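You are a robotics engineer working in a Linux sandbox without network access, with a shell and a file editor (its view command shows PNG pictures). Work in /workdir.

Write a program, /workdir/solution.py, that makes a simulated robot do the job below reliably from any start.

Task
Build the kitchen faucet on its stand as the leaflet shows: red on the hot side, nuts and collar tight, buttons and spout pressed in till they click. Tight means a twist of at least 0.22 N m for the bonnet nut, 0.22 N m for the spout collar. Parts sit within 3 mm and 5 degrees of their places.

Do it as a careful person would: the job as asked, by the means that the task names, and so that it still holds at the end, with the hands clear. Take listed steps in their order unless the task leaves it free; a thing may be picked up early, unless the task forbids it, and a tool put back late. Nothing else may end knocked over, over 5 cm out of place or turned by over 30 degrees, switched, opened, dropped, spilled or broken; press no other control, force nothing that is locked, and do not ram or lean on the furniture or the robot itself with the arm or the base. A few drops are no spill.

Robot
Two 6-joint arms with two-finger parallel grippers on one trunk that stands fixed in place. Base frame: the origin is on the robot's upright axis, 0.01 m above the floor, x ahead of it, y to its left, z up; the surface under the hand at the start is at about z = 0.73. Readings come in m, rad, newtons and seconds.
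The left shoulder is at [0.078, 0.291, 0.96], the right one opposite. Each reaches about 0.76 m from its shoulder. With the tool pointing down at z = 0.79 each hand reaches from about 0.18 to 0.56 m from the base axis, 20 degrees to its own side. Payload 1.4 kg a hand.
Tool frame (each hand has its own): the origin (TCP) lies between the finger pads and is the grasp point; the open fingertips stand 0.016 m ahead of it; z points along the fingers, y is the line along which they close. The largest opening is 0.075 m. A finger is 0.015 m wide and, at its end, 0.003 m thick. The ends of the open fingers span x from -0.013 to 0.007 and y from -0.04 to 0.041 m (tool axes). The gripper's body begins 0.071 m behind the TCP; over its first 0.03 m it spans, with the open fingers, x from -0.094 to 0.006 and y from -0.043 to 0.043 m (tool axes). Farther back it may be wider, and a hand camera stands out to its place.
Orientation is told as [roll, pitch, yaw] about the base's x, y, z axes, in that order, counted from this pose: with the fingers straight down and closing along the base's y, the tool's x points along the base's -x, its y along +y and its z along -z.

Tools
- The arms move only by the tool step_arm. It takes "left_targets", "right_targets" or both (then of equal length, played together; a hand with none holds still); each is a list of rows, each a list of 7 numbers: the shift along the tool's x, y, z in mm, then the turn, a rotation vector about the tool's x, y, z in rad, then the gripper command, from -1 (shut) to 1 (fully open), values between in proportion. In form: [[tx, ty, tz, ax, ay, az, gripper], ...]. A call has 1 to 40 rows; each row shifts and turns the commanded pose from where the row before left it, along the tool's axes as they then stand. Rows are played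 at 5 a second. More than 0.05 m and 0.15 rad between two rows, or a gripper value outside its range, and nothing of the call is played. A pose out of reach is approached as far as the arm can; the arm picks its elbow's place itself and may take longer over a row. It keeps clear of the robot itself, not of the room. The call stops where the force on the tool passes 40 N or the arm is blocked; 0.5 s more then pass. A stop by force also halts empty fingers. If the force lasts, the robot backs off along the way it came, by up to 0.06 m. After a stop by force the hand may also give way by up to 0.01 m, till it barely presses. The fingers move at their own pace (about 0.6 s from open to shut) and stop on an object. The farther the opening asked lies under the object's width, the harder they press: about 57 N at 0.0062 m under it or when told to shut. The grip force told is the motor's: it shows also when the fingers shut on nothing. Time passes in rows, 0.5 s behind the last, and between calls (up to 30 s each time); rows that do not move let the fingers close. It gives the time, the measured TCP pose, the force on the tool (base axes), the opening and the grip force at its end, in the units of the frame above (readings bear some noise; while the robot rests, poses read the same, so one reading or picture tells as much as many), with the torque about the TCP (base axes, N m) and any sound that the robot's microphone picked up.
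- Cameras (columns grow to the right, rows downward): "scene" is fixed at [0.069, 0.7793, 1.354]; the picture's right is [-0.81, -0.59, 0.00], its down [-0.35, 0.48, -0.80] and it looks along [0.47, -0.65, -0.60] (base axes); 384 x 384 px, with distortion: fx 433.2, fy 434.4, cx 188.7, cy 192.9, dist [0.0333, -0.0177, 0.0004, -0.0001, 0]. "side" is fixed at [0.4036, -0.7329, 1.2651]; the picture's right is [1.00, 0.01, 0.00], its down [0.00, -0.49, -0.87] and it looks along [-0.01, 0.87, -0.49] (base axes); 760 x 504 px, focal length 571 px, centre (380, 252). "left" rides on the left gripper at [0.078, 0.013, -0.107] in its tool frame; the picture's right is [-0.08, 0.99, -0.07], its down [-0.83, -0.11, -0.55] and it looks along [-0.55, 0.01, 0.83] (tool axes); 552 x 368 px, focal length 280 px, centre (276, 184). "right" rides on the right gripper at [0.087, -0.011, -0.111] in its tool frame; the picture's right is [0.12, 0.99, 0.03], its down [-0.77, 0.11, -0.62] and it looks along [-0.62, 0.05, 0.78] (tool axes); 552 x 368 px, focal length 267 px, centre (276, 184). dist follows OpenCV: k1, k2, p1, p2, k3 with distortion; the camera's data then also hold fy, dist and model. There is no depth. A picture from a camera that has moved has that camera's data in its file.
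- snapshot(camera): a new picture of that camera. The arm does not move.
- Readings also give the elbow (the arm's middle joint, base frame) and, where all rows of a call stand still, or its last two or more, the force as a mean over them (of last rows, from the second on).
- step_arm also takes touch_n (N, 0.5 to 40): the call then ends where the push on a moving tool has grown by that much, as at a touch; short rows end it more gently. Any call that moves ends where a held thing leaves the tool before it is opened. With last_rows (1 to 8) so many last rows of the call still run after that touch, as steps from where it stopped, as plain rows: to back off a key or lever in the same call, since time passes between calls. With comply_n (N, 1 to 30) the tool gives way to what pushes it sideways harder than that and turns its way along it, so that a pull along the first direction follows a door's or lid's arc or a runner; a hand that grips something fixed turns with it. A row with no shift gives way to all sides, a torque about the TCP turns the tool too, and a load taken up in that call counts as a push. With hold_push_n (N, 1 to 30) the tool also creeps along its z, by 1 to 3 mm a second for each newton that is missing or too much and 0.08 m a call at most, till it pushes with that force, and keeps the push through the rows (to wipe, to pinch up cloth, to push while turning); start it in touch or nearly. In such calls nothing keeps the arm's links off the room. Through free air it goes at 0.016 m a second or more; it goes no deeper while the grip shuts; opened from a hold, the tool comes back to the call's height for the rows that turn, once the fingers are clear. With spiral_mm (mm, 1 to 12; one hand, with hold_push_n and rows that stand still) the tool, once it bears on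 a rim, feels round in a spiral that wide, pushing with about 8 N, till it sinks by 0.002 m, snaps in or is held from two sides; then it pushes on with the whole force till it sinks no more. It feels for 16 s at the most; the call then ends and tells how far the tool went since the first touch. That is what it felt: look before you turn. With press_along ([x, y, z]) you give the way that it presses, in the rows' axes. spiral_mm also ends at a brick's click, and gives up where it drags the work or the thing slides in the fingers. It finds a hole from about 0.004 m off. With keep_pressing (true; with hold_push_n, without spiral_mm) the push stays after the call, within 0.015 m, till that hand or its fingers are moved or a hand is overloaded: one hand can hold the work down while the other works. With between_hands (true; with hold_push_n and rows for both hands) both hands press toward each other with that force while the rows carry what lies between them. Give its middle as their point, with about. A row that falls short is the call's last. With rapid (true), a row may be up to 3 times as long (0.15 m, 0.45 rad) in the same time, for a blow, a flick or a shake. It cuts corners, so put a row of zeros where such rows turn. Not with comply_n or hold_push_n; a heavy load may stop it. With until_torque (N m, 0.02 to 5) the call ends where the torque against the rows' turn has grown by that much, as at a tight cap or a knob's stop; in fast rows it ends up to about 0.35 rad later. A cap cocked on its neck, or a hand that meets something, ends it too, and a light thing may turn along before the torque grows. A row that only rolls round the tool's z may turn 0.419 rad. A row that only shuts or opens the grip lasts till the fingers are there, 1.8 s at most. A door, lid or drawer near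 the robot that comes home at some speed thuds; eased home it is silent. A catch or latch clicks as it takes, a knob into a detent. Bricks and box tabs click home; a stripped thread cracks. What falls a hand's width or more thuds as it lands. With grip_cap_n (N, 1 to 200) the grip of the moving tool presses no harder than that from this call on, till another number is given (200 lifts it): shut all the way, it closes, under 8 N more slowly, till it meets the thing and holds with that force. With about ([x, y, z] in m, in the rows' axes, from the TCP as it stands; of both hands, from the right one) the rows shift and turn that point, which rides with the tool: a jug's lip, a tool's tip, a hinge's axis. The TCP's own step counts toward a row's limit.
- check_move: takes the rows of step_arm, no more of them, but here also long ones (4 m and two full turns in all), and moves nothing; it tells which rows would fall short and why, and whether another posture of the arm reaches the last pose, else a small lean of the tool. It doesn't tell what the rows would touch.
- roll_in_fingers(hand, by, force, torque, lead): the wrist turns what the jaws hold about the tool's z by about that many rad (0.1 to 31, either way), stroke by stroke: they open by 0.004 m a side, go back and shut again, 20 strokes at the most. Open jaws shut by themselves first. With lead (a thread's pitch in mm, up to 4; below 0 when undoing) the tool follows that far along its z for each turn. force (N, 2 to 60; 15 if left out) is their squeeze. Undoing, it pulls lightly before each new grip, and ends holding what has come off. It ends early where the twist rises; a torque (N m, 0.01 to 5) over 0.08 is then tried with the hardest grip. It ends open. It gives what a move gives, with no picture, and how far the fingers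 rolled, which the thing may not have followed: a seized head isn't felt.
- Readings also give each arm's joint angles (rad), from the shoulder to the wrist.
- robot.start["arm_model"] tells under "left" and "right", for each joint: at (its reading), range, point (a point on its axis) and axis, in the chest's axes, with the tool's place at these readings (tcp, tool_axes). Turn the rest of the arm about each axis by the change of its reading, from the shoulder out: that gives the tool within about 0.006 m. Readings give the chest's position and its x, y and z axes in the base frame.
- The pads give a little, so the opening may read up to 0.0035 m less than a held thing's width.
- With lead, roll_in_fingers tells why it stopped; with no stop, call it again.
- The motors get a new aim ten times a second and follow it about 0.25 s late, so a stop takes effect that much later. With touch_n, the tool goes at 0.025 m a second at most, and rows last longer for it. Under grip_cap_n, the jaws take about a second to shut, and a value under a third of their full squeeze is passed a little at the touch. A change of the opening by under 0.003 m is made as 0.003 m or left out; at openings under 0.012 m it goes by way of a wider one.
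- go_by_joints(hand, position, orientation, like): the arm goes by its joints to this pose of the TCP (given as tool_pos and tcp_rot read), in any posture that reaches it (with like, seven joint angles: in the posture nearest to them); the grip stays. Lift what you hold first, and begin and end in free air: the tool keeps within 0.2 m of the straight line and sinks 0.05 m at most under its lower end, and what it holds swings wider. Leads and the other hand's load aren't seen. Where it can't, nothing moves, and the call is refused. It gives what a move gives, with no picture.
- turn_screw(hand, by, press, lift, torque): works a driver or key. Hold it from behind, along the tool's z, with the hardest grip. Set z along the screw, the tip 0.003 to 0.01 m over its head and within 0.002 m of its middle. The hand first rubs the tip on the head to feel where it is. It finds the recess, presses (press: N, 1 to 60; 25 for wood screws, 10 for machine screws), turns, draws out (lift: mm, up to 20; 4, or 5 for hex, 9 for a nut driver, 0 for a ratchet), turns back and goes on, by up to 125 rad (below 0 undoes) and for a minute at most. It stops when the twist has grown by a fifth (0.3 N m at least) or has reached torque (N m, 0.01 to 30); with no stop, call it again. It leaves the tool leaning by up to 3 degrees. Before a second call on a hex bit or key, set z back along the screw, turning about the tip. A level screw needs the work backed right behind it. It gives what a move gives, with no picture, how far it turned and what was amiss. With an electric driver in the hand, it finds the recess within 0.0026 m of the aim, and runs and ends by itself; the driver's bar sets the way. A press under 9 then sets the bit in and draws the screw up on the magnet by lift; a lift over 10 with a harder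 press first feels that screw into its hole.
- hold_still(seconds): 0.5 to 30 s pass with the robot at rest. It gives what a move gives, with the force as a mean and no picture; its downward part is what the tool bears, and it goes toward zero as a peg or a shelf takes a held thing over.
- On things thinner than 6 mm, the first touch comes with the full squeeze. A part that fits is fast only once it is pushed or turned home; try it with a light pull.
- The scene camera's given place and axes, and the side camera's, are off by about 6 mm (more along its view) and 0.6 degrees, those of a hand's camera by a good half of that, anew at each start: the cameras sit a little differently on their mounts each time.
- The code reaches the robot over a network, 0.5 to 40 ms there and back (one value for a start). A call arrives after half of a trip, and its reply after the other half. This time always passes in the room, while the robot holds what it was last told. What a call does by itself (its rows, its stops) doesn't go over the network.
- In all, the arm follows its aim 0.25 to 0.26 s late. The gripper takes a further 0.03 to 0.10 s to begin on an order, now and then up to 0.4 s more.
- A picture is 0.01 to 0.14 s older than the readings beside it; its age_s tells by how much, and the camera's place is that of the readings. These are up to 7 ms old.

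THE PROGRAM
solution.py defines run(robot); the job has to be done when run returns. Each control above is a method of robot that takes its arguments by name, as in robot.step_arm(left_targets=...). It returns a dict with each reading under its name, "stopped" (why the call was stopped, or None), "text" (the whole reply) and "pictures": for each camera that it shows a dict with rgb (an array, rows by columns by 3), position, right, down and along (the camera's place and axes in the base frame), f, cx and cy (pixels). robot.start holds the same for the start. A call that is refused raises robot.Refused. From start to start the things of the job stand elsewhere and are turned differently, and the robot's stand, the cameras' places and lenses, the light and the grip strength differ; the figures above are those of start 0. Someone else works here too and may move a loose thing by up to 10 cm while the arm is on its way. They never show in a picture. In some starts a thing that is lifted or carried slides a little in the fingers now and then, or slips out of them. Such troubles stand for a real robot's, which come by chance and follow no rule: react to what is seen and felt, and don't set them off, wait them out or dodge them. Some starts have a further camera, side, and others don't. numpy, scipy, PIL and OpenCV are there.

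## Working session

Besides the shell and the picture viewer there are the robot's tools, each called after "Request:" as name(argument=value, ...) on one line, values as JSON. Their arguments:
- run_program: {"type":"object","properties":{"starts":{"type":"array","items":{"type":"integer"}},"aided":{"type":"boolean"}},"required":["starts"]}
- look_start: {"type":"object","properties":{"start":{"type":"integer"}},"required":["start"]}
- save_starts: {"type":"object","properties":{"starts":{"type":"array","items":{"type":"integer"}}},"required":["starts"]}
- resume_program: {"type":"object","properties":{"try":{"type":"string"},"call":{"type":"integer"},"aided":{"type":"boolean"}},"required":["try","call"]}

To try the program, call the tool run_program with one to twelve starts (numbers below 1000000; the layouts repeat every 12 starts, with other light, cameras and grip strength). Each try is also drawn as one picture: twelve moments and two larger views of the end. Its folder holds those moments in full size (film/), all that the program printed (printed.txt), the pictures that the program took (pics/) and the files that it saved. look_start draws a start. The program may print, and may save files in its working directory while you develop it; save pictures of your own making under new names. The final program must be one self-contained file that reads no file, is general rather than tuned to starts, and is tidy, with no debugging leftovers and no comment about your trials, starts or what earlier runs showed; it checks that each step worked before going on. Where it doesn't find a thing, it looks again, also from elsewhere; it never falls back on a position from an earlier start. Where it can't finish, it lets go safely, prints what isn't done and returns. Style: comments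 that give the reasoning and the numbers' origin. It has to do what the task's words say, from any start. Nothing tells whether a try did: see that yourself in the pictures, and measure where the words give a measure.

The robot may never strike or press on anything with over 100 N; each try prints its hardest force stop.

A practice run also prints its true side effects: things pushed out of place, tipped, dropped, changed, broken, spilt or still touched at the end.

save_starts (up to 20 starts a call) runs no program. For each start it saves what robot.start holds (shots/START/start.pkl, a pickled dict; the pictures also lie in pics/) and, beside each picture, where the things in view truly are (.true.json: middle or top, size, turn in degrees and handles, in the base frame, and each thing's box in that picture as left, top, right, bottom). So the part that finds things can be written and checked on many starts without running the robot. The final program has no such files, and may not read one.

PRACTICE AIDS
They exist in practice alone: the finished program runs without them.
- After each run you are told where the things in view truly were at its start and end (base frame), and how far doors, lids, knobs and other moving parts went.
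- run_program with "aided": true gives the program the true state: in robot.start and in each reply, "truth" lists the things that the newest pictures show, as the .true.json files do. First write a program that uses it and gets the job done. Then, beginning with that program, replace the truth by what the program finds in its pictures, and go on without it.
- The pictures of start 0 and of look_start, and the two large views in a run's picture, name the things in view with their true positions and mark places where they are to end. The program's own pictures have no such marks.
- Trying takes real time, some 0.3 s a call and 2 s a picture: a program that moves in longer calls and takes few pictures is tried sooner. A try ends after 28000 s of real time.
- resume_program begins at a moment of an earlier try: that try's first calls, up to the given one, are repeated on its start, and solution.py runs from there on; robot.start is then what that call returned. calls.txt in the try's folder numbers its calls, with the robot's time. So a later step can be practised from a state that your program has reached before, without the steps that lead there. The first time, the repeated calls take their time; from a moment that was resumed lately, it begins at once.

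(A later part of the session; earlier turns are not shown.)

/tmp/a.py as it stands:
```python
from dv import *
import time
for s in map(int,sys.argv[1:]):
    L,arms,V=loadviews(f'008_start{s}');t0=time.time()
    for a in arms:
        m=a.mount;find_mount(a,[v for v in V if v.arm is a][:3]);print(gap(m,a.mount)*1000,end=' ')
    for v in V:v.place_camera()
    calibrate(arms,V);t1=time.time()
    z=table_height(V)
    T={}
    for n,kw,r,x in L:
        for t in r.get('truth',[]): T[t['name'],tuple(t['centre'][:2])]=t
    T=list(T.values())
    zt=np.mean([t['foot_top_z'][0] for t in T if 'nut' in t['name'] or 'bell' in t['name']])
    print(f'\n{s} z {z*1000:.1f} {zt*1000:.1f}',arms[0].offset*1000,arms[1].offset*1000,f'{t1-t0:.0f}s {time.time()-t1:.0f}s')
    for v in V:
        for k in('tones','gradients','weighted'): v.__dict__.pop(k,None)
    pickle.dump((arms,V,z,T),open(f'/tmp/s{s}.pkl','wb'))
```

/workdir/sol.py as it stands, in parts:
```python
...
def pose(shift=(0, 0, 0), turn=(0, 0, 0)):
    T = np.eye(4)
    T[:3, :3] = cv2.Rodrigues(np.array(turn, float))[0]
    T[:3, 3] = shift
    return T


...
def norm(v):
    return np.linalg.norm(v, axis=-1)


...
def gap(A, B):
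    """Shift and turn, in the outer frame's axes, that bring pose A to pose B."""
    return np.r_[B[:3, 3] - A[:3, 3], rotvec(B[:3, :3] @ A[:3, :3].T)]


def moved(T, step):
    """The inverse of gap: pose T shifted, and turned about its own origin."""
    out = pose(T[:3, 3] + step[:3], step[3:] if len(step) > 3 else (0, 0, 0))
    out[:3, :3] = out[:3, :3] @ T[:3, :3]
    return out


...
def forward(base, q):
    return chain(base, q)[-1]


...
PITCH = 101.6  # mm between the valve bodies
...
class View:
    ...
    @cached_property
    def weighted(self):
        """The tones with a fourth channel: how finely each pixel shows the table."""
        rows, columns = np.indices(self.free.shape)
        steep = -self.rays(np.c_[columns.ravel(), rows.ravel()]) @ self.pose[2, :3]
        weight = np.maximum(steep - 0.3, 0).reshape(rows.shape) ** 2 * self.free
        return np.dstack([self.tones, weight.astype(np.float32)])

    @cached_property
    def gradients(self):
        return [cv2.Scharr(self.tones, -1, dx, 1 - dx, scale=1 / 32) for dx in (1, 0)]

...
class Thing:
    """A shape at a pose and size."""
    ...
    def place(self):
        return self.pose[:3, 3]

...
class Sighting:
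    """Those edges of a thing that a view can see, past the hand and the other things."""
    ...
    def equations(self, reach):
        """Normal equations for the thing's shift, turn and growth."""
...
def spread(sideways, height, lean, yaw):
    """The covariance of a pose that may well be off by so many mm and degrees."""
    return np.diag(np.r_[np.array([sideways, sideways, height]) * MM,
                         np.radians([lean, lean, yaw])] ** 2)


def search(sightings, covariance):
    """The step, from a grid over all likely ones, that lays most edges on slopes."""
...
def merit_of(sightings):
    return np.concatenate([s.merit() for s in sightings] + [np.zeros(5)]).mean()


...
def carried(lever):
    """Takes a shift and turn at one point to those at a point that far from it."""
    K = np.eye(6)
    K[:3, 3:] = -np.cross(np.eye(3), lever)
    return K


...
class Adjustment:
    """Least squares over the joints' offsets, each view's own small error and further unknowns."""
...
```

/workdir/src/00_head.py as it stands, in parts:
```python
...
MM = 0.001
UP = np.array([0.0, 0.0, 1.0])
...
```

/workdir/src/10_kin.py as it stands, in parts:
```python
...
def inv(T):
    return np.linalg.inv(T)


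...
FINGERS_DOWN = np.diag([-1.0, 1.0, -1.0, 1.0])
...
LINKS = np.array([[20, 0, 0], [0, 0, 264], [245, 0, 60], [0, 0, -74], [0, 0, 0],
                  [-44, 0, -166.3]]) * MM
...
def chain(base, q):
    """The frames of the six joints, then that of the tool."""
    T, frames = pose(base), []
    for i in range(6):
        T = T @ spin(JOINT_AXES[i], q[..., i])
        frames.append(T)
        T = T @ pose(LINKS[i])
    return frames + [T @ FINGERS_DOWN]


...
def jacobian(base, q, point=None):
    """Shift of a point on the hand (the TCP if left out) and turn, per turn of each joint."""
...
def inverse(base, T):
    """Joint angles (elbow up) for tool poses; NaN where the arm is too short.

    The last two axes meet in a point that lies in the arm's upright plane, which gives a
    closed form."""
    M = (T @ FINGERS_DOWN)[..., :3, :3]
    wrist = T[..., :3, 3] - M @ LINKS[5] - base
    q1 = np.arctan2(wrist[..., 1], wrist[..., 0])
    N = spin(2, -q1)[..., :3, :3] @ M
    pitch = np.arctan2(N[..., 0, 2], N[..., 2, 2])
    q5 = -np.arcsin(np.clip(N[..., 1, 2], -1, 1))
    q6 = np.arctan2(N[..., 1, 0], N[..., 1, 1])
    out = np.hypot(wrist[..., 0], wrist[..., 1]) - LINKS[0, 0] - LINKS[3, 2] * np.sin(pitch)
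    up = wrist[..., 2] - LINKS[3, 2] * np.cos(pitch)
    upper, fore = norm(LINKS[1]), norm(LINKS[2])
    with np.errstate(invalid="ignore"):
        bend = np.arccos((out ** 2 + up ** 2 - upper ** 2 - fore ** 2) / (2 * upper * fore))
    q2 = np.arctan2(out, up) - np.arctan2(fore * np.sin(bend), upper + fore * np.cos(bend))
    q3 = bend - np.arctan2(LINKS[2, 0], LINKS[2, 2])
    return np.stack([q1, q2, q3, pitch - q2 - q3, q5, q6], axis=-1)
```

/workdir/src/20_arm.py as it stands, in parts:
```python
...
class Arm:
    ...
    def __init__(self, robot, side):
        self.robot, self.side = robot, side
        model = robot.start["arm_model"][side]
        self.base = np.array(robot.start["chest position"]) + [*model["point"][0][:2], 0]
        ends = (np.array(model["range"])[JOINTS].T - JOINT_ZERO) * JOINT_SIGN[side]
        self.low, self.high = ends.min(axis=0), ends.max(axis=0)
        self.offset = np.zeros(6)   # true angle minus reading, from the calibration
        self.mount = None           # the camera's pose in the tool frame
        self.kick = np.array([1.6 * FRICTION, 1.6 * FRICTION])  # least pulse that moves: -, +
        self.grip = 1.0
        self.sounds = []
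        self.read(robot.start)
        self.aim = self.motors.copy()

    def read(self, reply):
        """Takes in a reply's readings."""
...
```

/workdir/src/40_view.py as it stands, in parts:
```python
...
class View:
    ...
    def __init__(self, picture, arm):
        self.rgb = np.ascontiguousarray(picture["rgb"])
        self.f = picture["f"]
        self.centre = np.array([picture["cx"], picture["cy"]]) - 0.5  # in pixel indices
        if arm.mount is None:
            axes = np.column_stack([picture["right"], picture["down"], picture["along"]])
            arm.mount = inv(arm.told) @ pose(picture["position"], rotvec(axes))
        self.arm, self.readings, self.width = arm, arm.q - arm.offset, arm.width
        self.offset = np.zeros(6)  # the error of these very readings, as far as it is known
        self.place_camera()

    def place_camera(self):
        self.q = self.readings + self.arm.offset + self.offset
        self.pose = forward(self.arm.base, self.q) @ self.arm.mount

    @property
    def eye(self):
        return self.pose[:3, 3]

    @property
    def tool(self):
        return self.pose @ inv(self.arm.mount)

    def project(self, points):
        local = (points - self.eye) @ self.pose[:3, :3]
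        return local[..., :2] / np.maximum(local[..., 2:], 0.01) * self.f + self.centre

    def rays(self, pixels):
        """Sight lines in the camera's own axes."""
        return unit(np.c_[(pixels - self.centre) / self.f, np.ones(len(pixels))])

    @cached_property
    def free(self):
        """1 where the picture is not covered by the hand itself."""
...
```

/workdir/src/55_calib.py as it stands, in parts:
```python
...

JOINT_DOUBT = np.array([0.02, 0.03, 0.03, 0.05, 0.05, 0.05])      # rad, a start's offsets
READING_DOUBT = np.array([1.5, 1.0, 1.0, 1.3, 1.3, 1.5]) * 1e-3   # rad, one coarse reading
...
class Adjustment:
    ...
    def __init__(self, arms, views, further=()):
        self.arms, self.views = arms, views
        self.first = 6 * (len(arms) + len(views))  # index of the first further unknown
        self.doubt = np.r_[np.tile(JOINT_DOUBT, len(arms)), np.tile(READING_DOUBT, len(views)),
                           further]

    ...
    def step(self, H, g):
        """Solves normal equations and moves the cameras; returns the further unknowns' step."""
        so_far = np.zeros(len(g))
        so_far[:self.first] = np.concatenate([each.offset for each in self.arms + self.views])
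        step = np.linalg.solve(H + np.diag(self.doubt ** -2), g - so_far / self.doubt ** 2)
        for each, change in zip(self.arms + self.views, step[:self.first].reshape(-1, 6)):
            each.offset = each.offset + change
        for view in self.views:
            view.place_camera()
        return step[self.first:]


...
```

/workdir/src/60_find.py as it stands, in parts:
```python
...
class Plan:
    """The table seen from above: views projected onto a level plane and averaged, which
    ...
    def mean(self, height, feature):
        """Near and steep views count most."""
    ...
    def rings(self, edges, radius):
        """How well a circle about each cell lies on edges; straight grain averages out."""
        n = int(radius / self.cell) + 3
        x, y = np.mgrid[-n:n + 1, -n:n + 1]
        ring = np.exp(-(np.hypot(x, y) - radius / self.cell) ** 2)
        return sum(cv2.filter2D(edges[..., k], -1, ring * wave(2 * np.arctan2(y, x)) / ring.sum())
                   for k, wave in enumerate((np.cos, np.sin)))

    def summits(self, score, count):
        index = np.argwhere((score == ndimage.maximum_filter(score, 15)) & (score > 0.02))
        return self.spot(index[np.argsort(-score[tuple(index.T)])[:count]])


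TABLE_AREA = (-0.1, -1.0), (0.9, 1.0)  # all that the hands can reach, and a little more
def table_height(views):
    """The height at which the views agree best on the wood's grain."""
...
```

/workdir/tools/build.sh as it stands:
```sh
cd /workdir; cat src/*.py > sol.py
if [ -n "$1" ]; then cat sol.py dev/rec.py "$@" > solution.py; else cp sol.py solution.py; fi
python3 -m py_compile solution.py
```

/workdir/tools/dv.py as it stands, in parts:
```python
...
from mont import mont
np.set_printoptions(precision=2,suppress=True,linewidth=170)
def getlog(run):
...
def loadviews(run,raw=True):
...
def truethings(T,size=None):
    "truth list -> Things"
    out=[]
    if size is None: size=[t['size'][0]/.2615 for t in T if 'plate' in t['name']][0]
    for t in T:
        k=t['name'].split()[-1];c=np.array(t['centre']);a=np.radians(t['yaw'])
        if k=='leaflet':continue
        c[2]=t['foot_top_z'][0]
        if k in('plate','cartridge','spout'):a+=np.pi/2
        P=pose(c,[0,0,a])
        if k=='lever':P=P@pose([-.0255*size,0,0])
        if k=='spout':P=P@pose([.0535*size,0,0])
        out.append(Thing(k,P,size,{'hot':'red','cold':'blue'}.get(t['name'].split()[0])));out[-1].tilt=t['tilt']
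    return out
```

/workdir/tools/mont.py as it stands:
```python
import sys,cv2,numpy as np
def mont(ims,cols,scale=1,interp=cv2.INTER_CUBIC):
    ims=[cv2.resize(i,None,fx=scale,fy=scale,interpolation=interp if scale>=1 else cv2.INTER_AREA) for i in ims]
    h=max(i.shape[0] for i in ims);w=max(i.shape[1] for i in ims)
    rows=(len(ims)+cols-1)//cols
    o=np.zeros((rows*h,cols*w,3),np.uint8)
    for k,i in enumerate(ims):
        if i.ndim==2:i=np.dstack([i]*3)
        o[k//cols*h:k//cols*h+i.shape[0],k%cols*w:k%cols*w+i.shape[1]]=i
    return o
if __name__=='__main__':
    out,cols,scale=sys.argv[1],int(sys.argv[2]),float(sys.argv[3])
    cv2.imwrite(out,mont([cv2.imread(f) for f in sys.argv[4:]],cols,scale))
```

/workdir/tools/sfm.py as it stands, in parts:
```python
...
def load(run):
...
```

View /workdir/v/a.png

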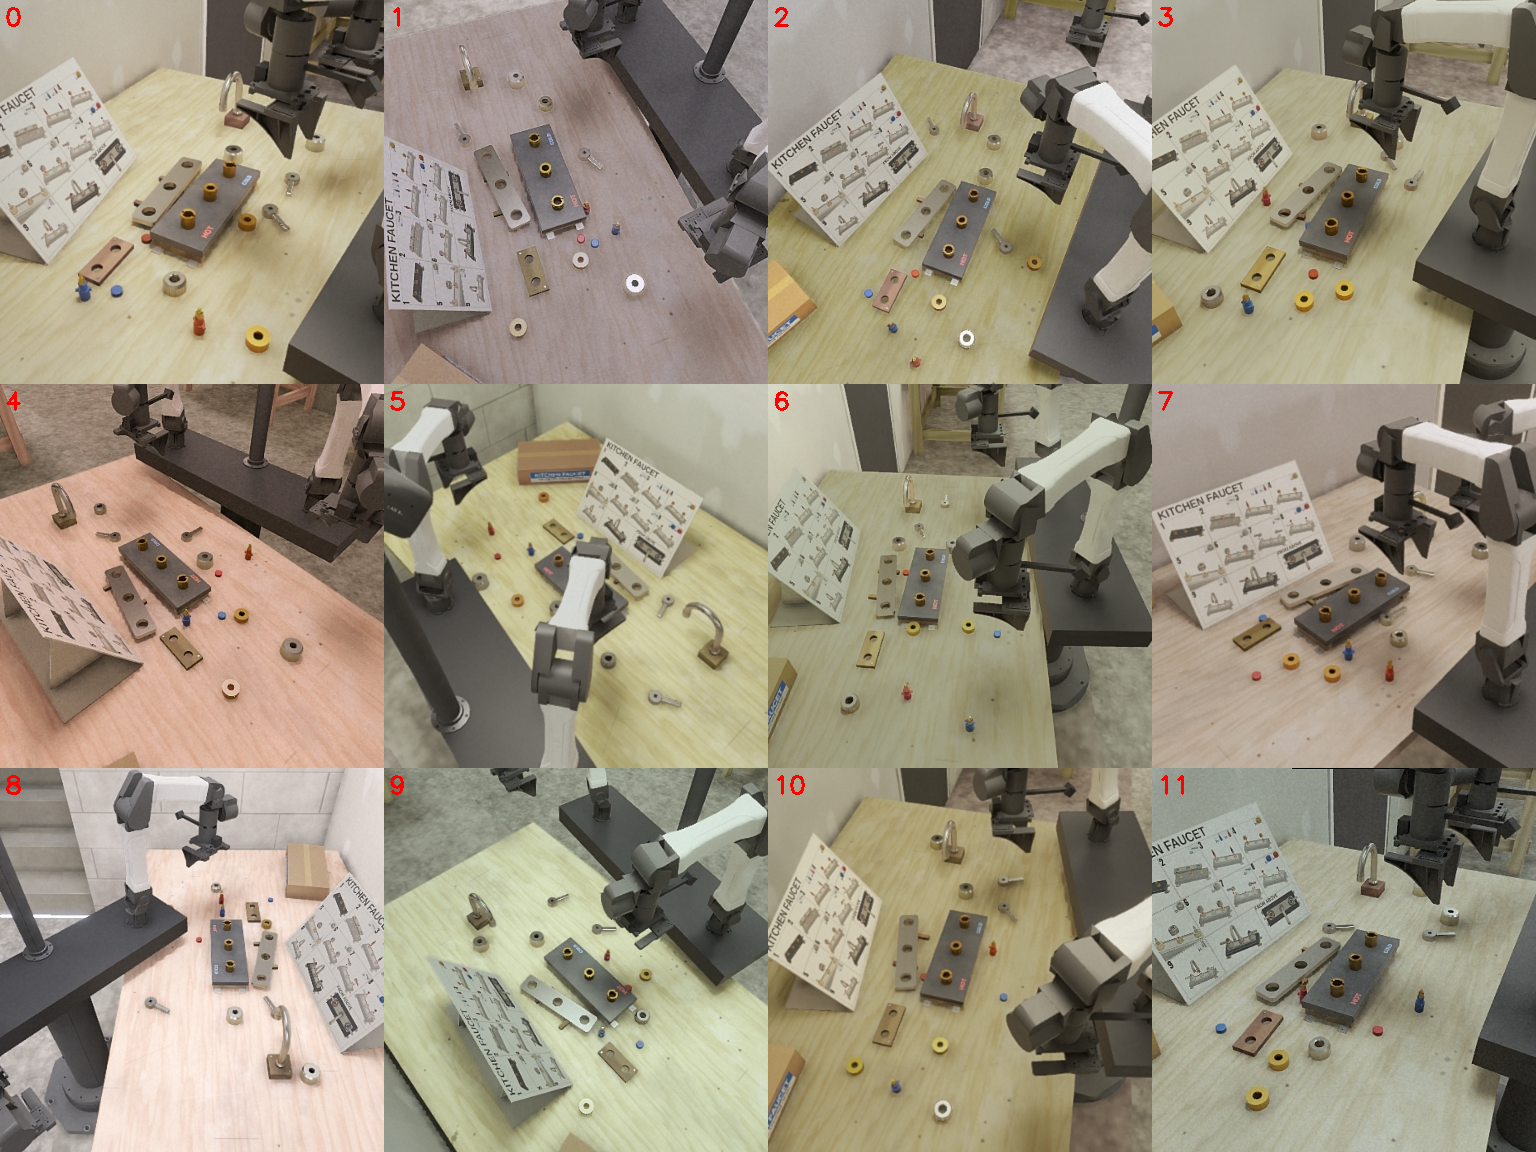

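```bash
cd /workdir && sed -i "s/if k=='leaflet':continue/if k in('leaflet','carton'):continue/" tools/dv.py && cat >> src/60_find.py <<'E'
# The circles (radius, height over the table; mm) by which each kind stands out from above.
RINGS = {"stand": [(15, 70), (10, 70)], "plate": [(15.3, 24)], "nut": [(19.1, 18), (7.7, 18)],
         "collar": [(17.8, 26), (10.2, 26), (21.4, 18)], "bell": [(20.8, 33), (8.1, 33), (24.2, 29)],
         "lever": [(16.9, 16), (5.2, 16), (19, 9)], "button": [(10.9, 9)],
         "cartridge": [(10, 24), (10, 9), (7.2, 33), (7.2, 40)],
         "spout": [(14, 29), (10, 33), (9.7, 40), (9.7, 70)]}
REST = 12  # mm, the height of the two rests under the plate


class Scene:
    """What is known of the table and the things on it."""

    def __init__(self, arms, views):
        self.arms, self.views, self.things = arms, views, []
        self.size = 0.97  # kits come some percent smaller than the measured one
        self.table = table_height(views)
        self.stand = self.find_stand()
        self.things.append(self.stand)
        self.adjust(seek=(8, 4, 2))

    def ring_scores(self, plan, kinds):
        edges = {h: plan.edges(self.table + h * MM * self.size)
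                 for h in {h for kind in kinds for _, h in RINGS[kind]}}
        return {kind: np.mean([plan.rings(edges[h], r * MM * self.size) for r, h in RINGS[kind]], 0)
                for kind in kinds}

    def rows_of_three(self, plan, score):
        """Poses, best first, at which three rings stand in a row as the valve bodies do."""
        wide, found = ndimage.maximum_filter(score, 7), []
        yaws = np.radians(np.arange(-90, 90, 0.5))
        arms = np.c_[-np.sin(yaws), np.cos(yaws)] * PITCH * MM * self.size
        for spot in plan.summits(score, 12):
            ends = [ndimage.map_coordinates(wide + 0.2 * score, ((spot + s * arms - plan.low)
                                            / plan.cell).T, order=1) for s in (-1, 0, 1)]
            merit = np.min(ends, axis=0) + np.mean(ends, axis=0)
            found.append((merit.max(), pose([*spot, self.table], UP * yaws[merit.argmax()])))
        return [at for _, at in sorted(found, key=lambda each: -each[0])]

    def find_stand(self):
        plan = Plan(self.views, *TABLE_AREA, 1.25 * MM)
        at = self.rows_of_three(plan, self.ring_scores(plan, ["stand"])["stand"])[0]
        return Thing("stand", at, self.size)

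    def adjust(self, seek=(), reaches=(2, 1.5, 1, 1)):
        """Refines the arms' calibration, the table's height, the kit's size and the things'
        places together: all things stand upright on one level table and are of one size.

        seek: for the first rounds, how far (mm) to search for each thing in each view."""
        adjustment = Adjustment(self.arms, self.views,
                                [0.02, 0.03] + [0.02, 0.02, 0.1] * len(self.things))
        first, count = adjustment.first, len(adjustment.doubt)
        for turn, (far, reach) in enumerate([(far, 2) for far in seek] + [(0, r) for r in reaches]):
            if turn <= len(seek):
                seen = [(k, n, Sighting(thing, view, self.things))
                        for k, view in enumerate(self.views) for n, thing in enumerate(self.things)
                        if norm(thing.place - view.eye) < 0.6]
            H, g = np.zeros((count, count)), np.zeros(count)
            for k, n, sighting in seen:
                thing = sighting.thing = self.things[n]
                if len(sighting) < (100 if far else 15):
                    continue
                if far:
                    step = search([sighting], spread(far, far / 3, 0.1, far / 10))
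                    sighting.thing = thing.at(moved(thing.pose, step))
                dH, dg = sighting.equations(reach)
                dg += dH[:, :6] @ gap(thing.pose, sighting.thing.pose)
                link = np.zeros((7, count))
                link[:6] = -carried(thing.place - sighting.view.eye) @ adjustment.link(k)
                link[[2, 6, 0, 1, 5], first + np.r_[0, 1, 2 + 3 * n + np.arange(3)]] = 1
                H, g = H + link.T @ dH @ link, g + link.T @ dg
            step = adjustment.step(H, g)
            self.table, self.size = self.table + step[0], self.size * (1 + step[1])
            for thing, (x, y, yaw) in zip(self.things, step[2:].reshape(-1, 3)):
                thing.pose = moved(thing.pose, [x, y, step[0], 0, 0, yaw])
                thing.size = self.size


E
tools/build.sh; cat > /tmp/b.py <<'E'
from dv import *
import time
for s in map(int,sys.argv[1:]):
    arms,V,z,T=pickle.load(open(f'/tmp/s{s}.pkl','rb'));t0=time.time();TT=truethings(T)
    S=Scene(arms,V);t1=time.time()
    print(s,f'z {S.table*1000:.1f} {TT[1].place[2]*1000:.0f} size {S.size:.3f} {TT[0].size:.3f}',arms[0].offset*1000,arms[1].offset*1000,np.std([v.offset for v in V],0)*1000)
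    P=Plan(V,*TABLE_AREA,1.25*MM)
    o=[]
    for k,sc in S.ring_scores(P,RINGS).items():
        c=P.summits(sc,40);val=sc[tuple(((c-P.low)/P.cell).round().astype(int).T)]
        rk=[int(np.argmin(norm(c-t.place[:2]))) if norm(c-t.place[:2]).min()<.015 else 39 for t in TT if t.kind==k]
        if k=='stand':rk=[0,1,2]
        fp=max(v for i,v in enumerate(val) if i not in rk)
        o.append(f"{k[:4]} "+','.join(f"{r}:{val[r]*100:.0f}" for r in rk)+f"/{fp*100:.0f}")
    print('  ',' | '.join(o),f'{t1-t0:.0f}s {time.time()-t1:.0f}s')
E
cat > tools/both.sh <<'E'
cd /workdir; ./py $1 0 1 2 3 4 5 > /tmp/o1 2>&1 & ./py $1 6 7 8 9 10 11 >/tmp/o2 2>&1; wait; cat /tmp/o1 /tmp/o2
E
chmod +x tools/both.sh; sed -i 's/precision=2/precision=1/' tools/dv.py; tools/both.sh /tmp/b.py
```

```text
0 z 731.8 730 size 1.003 0.998 [-10.2 -21.1  -0.7 -18.2  31.2 -13. ] [  5.4 -14.7  -7.7 -22.4 -24.5 -35.7] [0.5 0.3 0.3 0.7 0.4 0.4]
   stan 0:73,1:65,2:59/23 | plat 0:71/66 | nut 1:62,0:72/39 | coll 0:52/37 | bell 1:46,0:53/32 | leve 0:48,1:47/41 | butt 5:33,1:59/60 | cart 2:28,3:26/33 | spou 14:14/38 3s 5s
1 z 744.7 734 size 0.999 1.002 [  7.7 -26.6  -7.2  26.6 -11.7  39.8] [  0.8 -24.6 -22.7  17.4  19.   33. ] [0.8 0.4 0.4 0.4 0.6 0.4]
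   stan 0:69,1:63,2:62/33 | plat 0:74/69 | nut 1:54,0:62/40 | coll 0:52/36 | bell 0:51,1:49/35 | leve 3:30,0:47/37 | butt 1:63,0:66/63 | cart 5:21,2:23/31 | spou 9:15/30 2s 5s
2 z 749.3 740 size 0.940 0.945 [ -5.  -19.3 -18.4  40.  -29.6  12.2] [ -6.6 -26.7   1.9  44.3   9.1  47.3] [0.8 0.2 0.3 0.5 0.5 0.4]
   stan 0:75,1:63,2:57/23 | plat 0:70/63 | nut 26:12,0:67/39 | coll 0:54/38 | bell 1:41,0:55/29 | leve 0:54,39:10/41 | butt 2:48,3:47/65 | cart 2:24,5:21/29 | spou 7:17/34 2s 5s
3 z 746.8 734 size 0.992 1.002 [ -0.5 -29.3 -12.9  17.9   0.   -7.8] [  4.4 -23.9 -15.4  36.5 -21.1  -1.8] [0.7 0.3 0.2 0.8 0.8 0.7]
   stan 0:73,1:66,2:63/22 | plat 0:65/63 | nut 1:69,0:70/33 | coll 0:44/40 | bell 1:32,0:47/25 | leve 0:42,1:40/39 | butt 0:72,39:17/64 | cart 5:17,2:21/28 | spou 14:14/31 2s 5s
4 z 739.6 732 size 0.988 0.983 [-11.2 -25.1 -15.   11.6  -7.8  11.9] [ -7.9 -23.5 -13.   35.3 -18.4  73.4] [0.9 0.3 0.4 0.7 0.7 0.6]
   stan 0:75,1:63,2:61/34 | plat 0:71/65 | nut 1:59,0:64/38 | coll 1:41/49 | bell 0:67,1:57/38 | leve 0:49,2:40/46 | butt 0:68,1:61/43 | cart 3:25,4:24/36 | spou 12:14/31 2s 5s
5 z 726.5 730 size 0.980 0.975 [ -8.  -21.6  17.1 -30.5  24.2 -35.9] [ -9.7  10.1 -16.2   8.    2.3  43.7] [1.1 0.4 0.5 0.9 1.1 0.6]
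   stan 0:76,1:64,2:55/33 | plat 0:65/59 | nut 0:55,1:55/41 | coll 0:52/42 | bell 0:67,39:11/29 | leve 2:38,0:46/43 | butt 0:67,1:64/45 | cart 1:25,6:22/33 | spou 8:17/37 2s 5s
6 z 733.9 733 size 0.938 0.937 [-18.9  -7.4 -10.6  11.7   2.8 -77.2] [-19.6   0.2  -2.2  71.3 -16.7  -3.8] [0.9 0.2 0.3 0.6 0.5 0.4]
   stan 0:77,1:60,2:57/31 | plat 0:72/64 | nut 1:43,0:73/35 | coll 1:34/47 | bell 1:41,0:46/40 | leve 3:29,7:25/48 | butt 9:31,0:72/67 | cart 2:23,6:19/55 | spou 39:11/40 3s 5s
7 z 742.2 730 size 0.994 0.998 [-10.4 -13.4 -31.   59.7   8.5 -15.2] [  4.2 -20.2  -4.2  56.  -17.3 -26.7] [0.9 0.2 0.2 0.6 0.8 0.5]
   stan 0:74,1:62,2:59/21 | plat 0:76/70 | nut 1:69,0:71/41 | coll 0:55/44 | bell 0:33,1:29/27 | leve 3:41,0:52/49 | butt 0:63,1:55/54 | cart 0:34,2:23/29 | spou 9:17/34 2s 5s
8 z 759.4 744 size 0.954 0.964 [ -0.  -41.4   7.   44.1  13.   15.1] [0. 0. 0. 0. 0. 0.] [0.6 0.5 0.5 0.5 0.6 0.5]
   stan 0:77,1:70,2:62/33 | plat 0:76/59 | nut 0:58,39:12/34 | coll 0:34/34 | bell 1:34,5:20/34 | leve 1:44,0:48/34 | butt 0:49,1:47/39 | cart 1:30,3:23/38 | spou 39:10/36 2s 5s
9 z 739.9 737 size 0.940 0.945 [ 13.7 -15.7  12.6  50.6 -40.8  39.8] [ 11.2  -8.2  -0.5  64.3 -34.7   5.4] [0.7 0.4 0.4 0.6 1.  0.5]
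   stan 0:77,1:65,2:60/34 | plat 39:16/70 | nut 1:59,39:13/67 | coll 39:11/53 | bell 39:11,39:11/59 | leve 39:11,39:11/48 | butt 39:19,39:19/71 | cart 39:12,7:24/34 | spou 39:11/37 2s 5s
10 z 745.1 732 size 0.953 0.956 [ -7.  -34.3 -14.7  33.   -7.   45.5] [ -2.4 -33.6 -17.1  46.6   1.5  33. ] [0.8 0.3 0.3 0.5 0.5 0.6]
   stan 0:66,1:63,2:62/35 | plat 0:72/71 | nut 0:61,1:53/38 | coll 0:42/39 | bell 0:51,1:34/34 | leve 0:52,1:46/42 | butt 39:17,0:69/58 | cart 1:27,3:23/28 | spou 25:12/27 3s 5s
11 z 744.0 734 size 0.960 0.967 [ -5.  -13.2 -28.1  51.  -10.9  -5.6] [ 11.7   3.3 -29.   58.5 -42.  -13.2] [0.9 0.3 0.3 0.7 0.7 0.7]
   stan 0:71,1:65,2:59/34 | plat 0:71/71 | nut 0:70,1:70/38 | coll 0:47/41 | bell 0:46,1:37/25 | leve 3:42,2:43/46 | butt 0:69,1:61/52 | cart 10:15,0:36/31 | spou 20:14/32 2s 5s
```

```bash
cd /workdir && cat > /tmp/c.py <<'E'
from dv import *
import inspect,textwrap
src=textwrap.dedent(inspect.getsource(Scene.adjust)).replace("[0.02, 0.03] + [0.02, 0.02, 0.1] * len(self.things)","[1e-5, 0.01] + [1e-5, 1e-5, 0.01] * len(self.things)").replace("100 if far else 15","30 if far else 15")
exec(src,sol.__dict__)
for s in map(int,sys.argv[1:]):
    arms,V,z,T=pickle.load(open(f'/tmp/s{s}.pkl','rb'));TT=truethings(T);o0=[a.offset for a in arms]
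    S=Scene.__new__(Scene);S.arms,S.views=arms,V;S.things=[t for t in TT if t.kind in('nut','bell','collar','button','lever','plate')];S.size=TT[0].size
    S.table=np.mean([t['centre'][2]-t['size'][2]/2 for t in T if t['name'].split()[-1] in('nut','bell','collar','button','lever','cartridge')]+[t.place[2] for t in S.things if t.kind!='plate'])
    for t in S.things: t.pose[2,3]=S.table+(t.kind=='plate')*.012*S.size
    sol.adjust(S,seek=(12,10,8,6,4,3,2,1.5))
    e0=[a.offset for a in arms]
    print(s,f'{S.size:.3f} {TT[0].size:.3f}',e0[0]*1000,e0[1]*1000,'sift-true',(o0[0]-e0[0])*1000,np.std([v.offset for v in V],0)*1000,f'{np.mean([merit_of([Sighting(t,v) for v in V if norm(v.eye-t.place)<.5]) for t in S.things]):.2f}')
    for v in V:
        for k in('tones','gradients','weighted'): v.__dict__.pop(k,None)
    pickle.dump((S,TT),open(f'/tmp/t{s}.pkl','wb'))
E
tools/both.sh /tmp/c.py
```

```text
0 1.003 1.003 [-18.1 -36.9  32.8 -31.3  31.8  -7.4] [  7.6 -35.   29.5 -35.8 -23.7 -44.2] sift-true [ 15.2  42.3 -41.7  11.5  -3.   -6.8] [2.2 1.  1.  1.7 1.6 1.2] 0.61
1 1.006 1.006 [  6.1  -3.5  -6.7   7.9 -12.8  33.6] [ -6.2 -27.3  20.7 -26.5  20.8  30.4] sift-true [ 6.4  7.7 -6.3 11.7 -1.4  4.6] [1.7 0.9 1.  1.5 2.1 1. ] 0.66
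2 0.947 0.947 [ 10.    8.4 -27.9  22.5 -27.4   8.6] [ -1.8  23.9 -45.5  42.1  10.1  50.4] sift-true [-5.1  5.7 -0.7 12.1 -3.6  3.1] [2.3 1.1 1.1 1.3 3.5 1.5] 0.57
3 1.008 1.008 [ -1.5 -19.   15.6 -16.6   2.   -6.5] [  0.8  17.  -37.2  31.4 -15.1   0.4] sift-true [ -4.4  18.5 -40.3  33.    2.3   1.2] [1.5 0.7 0.7 1.5 2.  0.9] 0.61
4 0.985 0.985 [  2.3 -20.1  13.5 -11.6  -7.    9.2] [ 10.9   3.7 -12.    9.5 -11.1  64.8] sift-true [-15.3  25.1 -27.8   8.8  -0.4   1.1] [2.1 0.7 0.7 1.9 3.4 1.3] 0.68
5 0.979 0.979 [-15.2 -24.2  21.1 -23.9  23.4 -25.9] [ -5.4  15.  -36.7  31.2   7.8  38.7] sift-true [ 14.   37.  -36.7  16.6   1.1  -6.7] [1.3 1.  1.  1.7 2.3 1.2] 0.70
6 0.941 0.941 [ -7.6  -9.2  -2.4  -1.6   2.9 -74.7] [ -18.4   69.6 -110.3  120.    -3.1    0.2] sift-true [-16.1  17.7  -2.   -4.4   0.8  -3.5] [3.2 1.2 1.  1.3 3.8 1.8] 0.53
7 1.002 1.002 [ -5.3  18.6 -31.8  33.4   7.3 -17.1] [ -3.6  51.3 -87.5  82.9  -3.2 -23.1] sift-true [ -8.3 -11.8  10.1  10.6   0.7  -1.3] [3.5 1.  1.1 2.1 4.8 2.2] 0.68
8 0.967 0.967 [ -9.8  21.7 -27.1  35.7   7.8  21.2] [ -2.2   3.7   1.3 -16.3 -40.2   5.4] sift-true [  4.2 -12.6  15.8   1.9  11.1  -0.9] [3.1 2.2 2.7 3.5 5.3 1.9] 0.54
9 0.948 0.948 [ 18.7  39.9 -58.5  63.5 -39.8  34.1] [  5.8  47.  -77.2  79.2 -34.   10.6] sift-true [ -0.9 -34.4  51.9  -2.9   2.7   7.6] [5.4 1.3 1.3 2.1 5.9 3.9] 0.61
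10 0.957 0.957 [ 2.9 -8.3 -5.2  5.7 -6.8 40.1] [ -0.4   6.4 -21.4  17.    8.6  33.8] sift-true [ -0.   17.2 -20.8  16.8  -2.1   1.4] [1.6 0.8 0.9 1.5 2.4 1.4] 0.62
11 0.969 0.969 [ -0.7  12.6 -28.9  28.1  -9.8  -4. ] [  4.4  31.7 -44.4  44.6 -32.1  -4.6] sift-true [-7.4  4.5  5.4  2.2  1.4 -1.5] [3.7 0.8 0.8 1.5 5.2 2.7] 0.66
```

```bash
cd /workdir && cat > /tmp/d.py <<'E'
from dv import *
for s in (0,6,7,9):
    L,arms,V=loadviews(f'008_start{s}')
    for a in arms: print(s,a.base*1000,gap(forward(a.base,a.motors),a.told)*1000,L[0][2]['chest axes'],V[0].f,V[-1].f)
S,TT=pickle.load(open('/tmp/t9.pkl','rb'))
for v in S.views[:6]+S.views[15:26]: print(v.q*1000,v.offset*1000)
E
./py /tmp/d.py
```

```text
0 [ 60.1 299.9 960. ] [-0.2 -0.1 -0.1  0.1 -0.5 -0.9] [[1.0, 0.0, 0.0], [0.0, 1.0, 0.0], [0.0, 0.0, 1.0]] 267.4 280.4
0 [  60.1 -300.1  960. ] [-0.2  0.5 -0.3  0.5  2.   0.9] [[1.0, 0.0, 0.0], [0.0, 1.0, 0.0], [0.0, 0.0, 1.0]] 267.4 280.4
6 [ 59.9 300.1 960. ] [-0.   0.1 -0.3  1.1  2.9  1.5] [[1.0, 0.0, 0.0], [0.0, 1.0, 0.0], [0.0, 0.0, 1.0]] 275.6 311.5
6 [  59.9 -299.9  960. ] [ 0.1 -0.  -0.1  0.7  0.1  0.1] [[1.0, 0.0, 0.0], [0.0, 1.0, 0.0], [0.0, 0.0, 1.0]] 275.6 311.5
7 [ 60.1 300.1 960.1] [-0.2 -0.3 -0.3 -1.1  1.1  0.1] [[1.0, 0.0, 0.0], [0.0, 1.0, 0.0], [0.0, 0.0, 1.0]] 275.2 255.9
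7 [  60.1 -299.9  960.1] [-0.3 -0.1 -0.1 -1.1  0.7 -0.1] [[1.0, 0.0, 0.0], [0.0, 1.0, 0.0], [0.0, 0.0, 1.0]] 275.2 255.9
9 [ 60.  299.9 960. ] [-0.1 -0.1 -0.3 -1.4  0.5  0.8] [[1.0, -0.0001, 0.0], [0.0001, 1.0, 0.0], [0.0, 0.0, 1.0]] 308.5 258.3
9 [  60.  -300.1  960. ] [ 0.1  0.3 -0.4  2.1 -0.1  2.3] [[1.0, -0.0001, 0.0], [0.0001, 1.0, 0.0], [0.0, 0.0, 1.0]] 308.5 258.3
[ 661.1  430.8 -162.2  -56.8  142.3  107.3] [-5.7 -0.1  0.7  1.3 -9.2  0.1]
[ 677.   446.4 -361.  -333.5  -64.7 1213.9] [-3.1  2.1  1.3  0.4 -3.3  6.2]
[ 487.9  212.4   -3.3 -380.3 -306.2 -376.9] [-2.2  2.8  2.6  1.9 -4.1  1.9]
[   85.3   573.7  -547.7  -164.1    91.8 -1150.3] [ 2.4 -0.2 -0.4 -0.7  1.3  0.4]
[ 164.5  374.3  -95.9 -116.8 -117.1  396.9] [-0.5  0.  -0.7 -1.8 -0.3 -2.4]
[-174.8  700.3 -793.5 -172.7  132.6   57.3] [ 3.5 -2.7 -2.3 -2.4  4.5 -1.5]
[-817.6  425.1 -136.3  -77.6  161.5  129.3] [16.4  1.3  1.5  2.9 17.6 -3.7]
[-442.8  441.2 -347.3 -345.8  -58.3 1228.7] [ 8.4  0.8  1.6  2.6  8.4 -9.4]
[-289.4  208.6   16.2 -401.6 -294.9 -346.4] [6.  2.9 3.4 3.  6.7 0.8]
[ -335.6   564.5  -529.6  -183.3    86.3 -1131.4] [ 9.3 -2.3 -1.  -1.   5.7 -4.2]
[  78.3  374.4  -74.8 -144.7 -122.   426.5] [ 0.3  1.9 -0.4 -4.   2.5 -0.9]
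[  84.9  697.8 -797.2 -183.   118.3   89.6] [-1.3 -1.3 -2.5 -4.9 -2.2  1.5]
[ 222.2  432.4 -147.1  -70.3  137.5  134.7] [-4.6  1.1 -1.9 -5.4 -1.8  1.7]
[ 593.9  434.5 -342.  -350.3  -74.7 1230.7] [-8.  -0.5 -0.6 -0.8 -5.7  0.8]
[ 748.5  212.2    6.9 -394.1 -316.6 -348.4] [-7.6  0.1  1.5  3.8 -8.1  6.9]
[  701.6   552.8  -522.5  -177.5    66.1 -1114. ] [ -7.8  -2.3  -1.4   1.5 -14.5  13.2]
[1113.9  367.5  -74.6 -131.7 -133.2  418.4] [-11.   -1.8  -0.2   2.3  -8.7  -6.7]
```

```bash
cd /workdir && python3 - <<'E'
s=open('src/10_kin.py').read()
s=s.replace("T, frames = pose(base), []","T, frames = base, []")
s=s.replace("    M = (T @ FINGERS_DOWN)[..., :3, :3]\n    wrist = T[..., :3, 3] - M @ LINKS[5] - base","    T = inv(base) @ T\n    M = (T @ FINGERS_DOWN)[..., :3, :3]\n    wrist = T[..., :3, 3] - M @ LINKS[5]")
open('src/10_kin.py','w').write(s)
s=open('src/20_arm.py').read()
s=s.replace('''self.base = np.array(robot.start["chest position"]) + [*model["point"][0][:2], 0]''','''self.foot = np.array(robot.start["chest position"]) + [*model["point"][0][:2], 0]''')
s=s.replace('''        self.offset = np.zeros(6)   # true angle minus reading, from the calibration
''','''        self.errors = np.zeros(11)   # from the calibration: six joints' offsets, the foot's lean
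''')
s=s.replace('''    @property
    def q(self):''','''    @property
    def offset(self):
        """True joint angles minus their readings."""
        return self.errors[:6]

    @property
    def base(self):
        return pose(self.foot + self.errors[8:], [*self.errors[6:8], 0])

    @property
    def q(self):''')
open('src/20_arm.py','w').write(s)
s=open('src/40_view.py').read()
s=s.replace("self.offset = np.zeros(6)  # the error of these very readings, as far as it is known","self.errors = np.zeros(6)  # of these very readings, as far as they are known").replace("self.arm.offset + self.offset","self.arm.offset + self.errors")
open('src/40_view.py','w').write(s)
s=open('src/55_calib.py').read()
i=s.index("        self.first = 6");j=s.index("        for view in self.views:\n            view.place")
s=s[:i]+'''        self.starts = np.cumsum([0] + [len(each.errors) for each in arms + views])
        self.first = self.starts[-1]  # index of the first further unknown
        self.doubt = np.r_[np.tile(ARM_DOUBT, len(arms)), np.tile(READING_DOUBT, len(views)),
                           further]

    def link(self, k):
        """The shift and turn of the k-th view's camera with each unknown."""
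        view, link = self.views[k], np.zeros((6, len(self.doubt)))
        arm, own = self.starts[[self.arms.index(view.arm), len(self.arms) + k]]
        link[:, arm:arm + 6] = link[:, own:own + 6] = jacobian(view.arm.base, view.q, view.eye)
        link[:, arm + 6:arm + 8] = carried(view.eye - view.arm.foot)[:, 3:5]
        link[:3, arm + 8:arm + 11] = np.eye(3)
        return link

    def step(self, H, g):
        """Solves normal equations and moves the cameras; returns the further unknowns' step."""
        so_far = np.zeros(len(g))
        so_far[:self.first] = np.concatenate([each.errors for each in self.arms + self.views])
        step = np.linalg.solve(H + np.diag(self.doubt ** -2), g - so_far / self.doubt ** 2)
        for each, change in zip(self.arms + self.views, np.split(step, self.starts[1:])):
            each.errors = each.errors + change
'''+s[j:]
s=s.replace("JOINT_DOUBT = np.array([0.02, 0.03, 0.03, 0.05, 0.05, 0.05])      # rad, a start's offsets","ARM_DOUBT = np.array([0.02, 0.03, 0.03, 0.05, 0.05, 0.05, 0.015, 0.015, 1e-6, 1e-6, 1e-6])  # rad, an arm's errors")
open('src/55_calib.py','w').write(s)
E
tools/build.sh; sed -i 's/arms\[\([01]\)\].offset/arms[\1].errors[:8]/g; s/;print(gap(m,a.mount)\*1000,end=. .)//; s/\\n{s}/{s}/' /tmp/a.py; tools/both.sh /tmp/a.py; sed -i "s/a.offset for/a.errors for/g; s/v.offset/v.errors/; s/'sift-true',(o0\[0\]-e0\[0\])\*1000,//; s/^exec(src/sol.ARM_DOUBT[8:]=.002;exec(src/" /tmp/c.py; sed -i 's/linewidth=170/linewidth=200/' tools/dv.py; tools/both.sh /tmp/c.py
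```

```text
0 z 725.9 730.0 [ -4.4   6.1  -9.3 -19.5  28.8 -14.4  -4.   -0.2] [  8.8  12.1 -26.4 -19.1 -23.3 -41.1  -0.8   0.2] 4s 2s
1 z 732.9 734.0 [ 21.1   3.8 -14.4  20.7 -14.3  38.5   5.8   4. ] [  5.5   9.3 -11.8 -19.7  22.6  32.2  -3.9  -4. ] 4s 2s
2 z 738.6 740.0 [  0.6  16.9 -23.1  26.8 -31.   11.8   0.9  -4.1] [-10.5   4.9 -12.1  37.1  13.4  50.1  -4.    4.1] 4s 2s
3 z 740.4 734.0 [-13.6   0.5 -22.6  13.5   4.3  -5.4   0.2  -2.4] [ -8.   -5.6 -35.1  56.6 -12.5  -1.4  -6.6   2.4] 4s 2s
4 z 732.0 732.0 [  1.4  -0.3 -30.4  16.3  -7.9  10.6   1.9  12.2] [ -0.   19.5 -20.9  21.2 -10.5  69.6  -2.7 -12.2] 4s 2s
5 z 724.4 730.0 [-14.7  19.3  -9.4 -16.7  24.2 -33.6  -4.1  -8.7] [-13.1   2.6 -14.3  18.3   7.6  38.3  -2.1   8.7] 5s 2s
6 z 732.0 733.0 [-33.8  12.    0.5 -13.1   3.7 -78.6  -6.1  -7.4] [-38.8   4.5 -26.5 108.3  -9.6 -11.8  -4.1   7.4] 5s 2s
7 z 731.6 730.0 [-11.5   6.2 -18.6  40.1   7.8 -18.   -1.5   2.9] [ -8.1  11.2 -22.8  65.2  -2.2 -24.6  -7.2  -2.9] 5s 2s
8 z 741.0 744.0 [ -2.3   4.1 -10.5  38.6  19.1  20.7   1.7   4.2] [ 14.7   4.9  -5.6  16.9 -46.7 -32.5  -0.9  -4.2] 5s 2s
9 z 737.9 737.0 [ 11.4   8.2  -3.9  56.4 -37.   41.6  -2.7  -5.5] [  8.    1.1 -18.   72.3 -34.1   4.7  -6.6   5.5] 5s 2s
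10 z 731.0 732.0 [  2.5  10.1 -22.3  17.   -9.1  41.7   1.4  -0.7] [ -5.9   6.5 -18.8  21.    8.5  34.   -4.6   0.7] 5s 2s
11 z 731.1 734.0 [ -8.9  17.8 -23.5  30.2  -8.2  -5.6  -2.9  -0.3] [ -6.   17.2 -20.9  53.5 -33.6  -5.2   0.1   0.3] 4s 2s
0 1.003 1.003 [-11.7 -10.6  -1.4 -15.2  29.6 -12.4   0.4 -11.3  -5.1  -1.9  -3.6] [  2.8  -5.6 -16.6 -17.3 -20.8 -41.5  -6.   -9.2  -8.9   0.9  -2.7] [0.9 0.5 0.5 0.9 0.9 0.8] 0.62
1 1.006 1.006 [  1.   -0.   -6.9  13.1 -14.8  38.8   3.8 -10.8   1.2   2.8  -3.2] [-10.2  -3.2  -3.9 -19.3  24.8  32.2  -7.4 -15.6  -6.4   0.9  -2.8] [1.  0.4 0.5 0.8 1.  0.6] 0.66
2 0.947 0.947 [  7.   19.5  -9.9  12.1 -30.7  11.    1.1 -26.3   0.9   2.6  -2. ] [  1.3   2.8  -6.7  30.3  13.7  47.3  -4.4 -10.6   7.   -0.   -1.8] [0.9 0.5 0.6 0.8 0.7 0.4] 0.60
3 1.007 1.007 [ -2.2   4.   -3.1  -7.7   3.7  -5.3   0.9 -18.1  -2.8  -0.5  -3.2] [  0.7   1.6 -22.2  30.5  -8.1  -1.  -15.9  -7.    2.5   1.9  -0.5] [1.2 0.4 0.5 1.  0.7 0.6] 0.62
4 0.984 0.984 [  0.6 -12.7  -9.5   6.1  -8.1  10.8   1.3  -3.   -1.3   1.1  -4.5] [  5.8   5.   -3.1  14.  -10.1  66.8  -1.1 -21.6   2.1   2.5  -4.4] [1.1 0.4 0.6 1.3 1.3 0.7] 0.69
5 0.980 0.980 [ -7.3  15.6  -5.8 -16.8  22.5 -33.6  -0.6 -25.   -5.2  -3.2  -1.7] [ -4.8   2.1 -27.9  34.2   8.9  37.6  -4.8  -2.4   2.4   0.7  -2.6] [1.  0.6 0.7 1.1 1.1 0.7] 0.71
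6 0.940 0.940 [ -3.2  -2.8   4.2  -3.6   3.  -78.   -0.8 -13.7   1.1  -2.1  -1.2] [ -2.4  22.8 -23.8  93.7  -7.7 -12.3  -0.5 -20.3  14.9   0.2  -4.3] [1.4 0.8 0.7 0.9 1.1 1. ] 0.56
7 1.000 1.000 [ -2.6   0.4 -10.4  36.    8.4 -17.7   1.  -10.9   5.9  -1.4  -5.4] [  4.5   6.   -6.1  51.5  -1.1 -27.   -3.8 -16.5  11.4  -1.7  -4.9] [1.1 0.4 0.6 1.2 0.9 0.8] 0.69
8 0.968 0.968 [ -3.9  11.6  -9.1  36.1  16.3  15.4  -4.9 -24.2   6.1  -0.7  -4.9] [ -3.    1.6   1.  -14.2 -38.1   4.4  -2.5  -1.4   0.   -0.1  -0.1] [0.9 0.6 0.6 0.9 0.8 0.7] 0.61
9 0.947 0.947 [ 13.4   0.    2.5  54.3 -38.6  40.4  -1.8 -16.   13.1   3.4  -5.5] [ 12.7  24.3 -23.9  63.  -33.4   3.    0.6 -15.5   9.5   0.3  -1.5] [0.9 0.5 0.6 1.1 1.1 1.2] 0.69
10 0.957 0.957 [ -1.3   2.6  -9.5  11.7  -8.4  43.6  -0.3 -16.4   0.2   3.2  -4.3] [ -1.5   4.5 -18.5  22.6   8.9  33.5  -0.7  -9.5   1.7   0.6  -3.5] [0.9 0.6 0.7 1.1 1.1 0.7] 0.63
11 0.969 0.969 [  3.    9.7 -19.   31.4  -9.1  -5.6   1.5 -15.9   3.5  -0.7  -4.4] [  6.8   5.6  -2.5  44.4 -33.1  -7.7   0.7 -20.3   9.8   2.9  -6. ] [1.3 0.5 0.7 1.2 1.  0.9] 0.69
```

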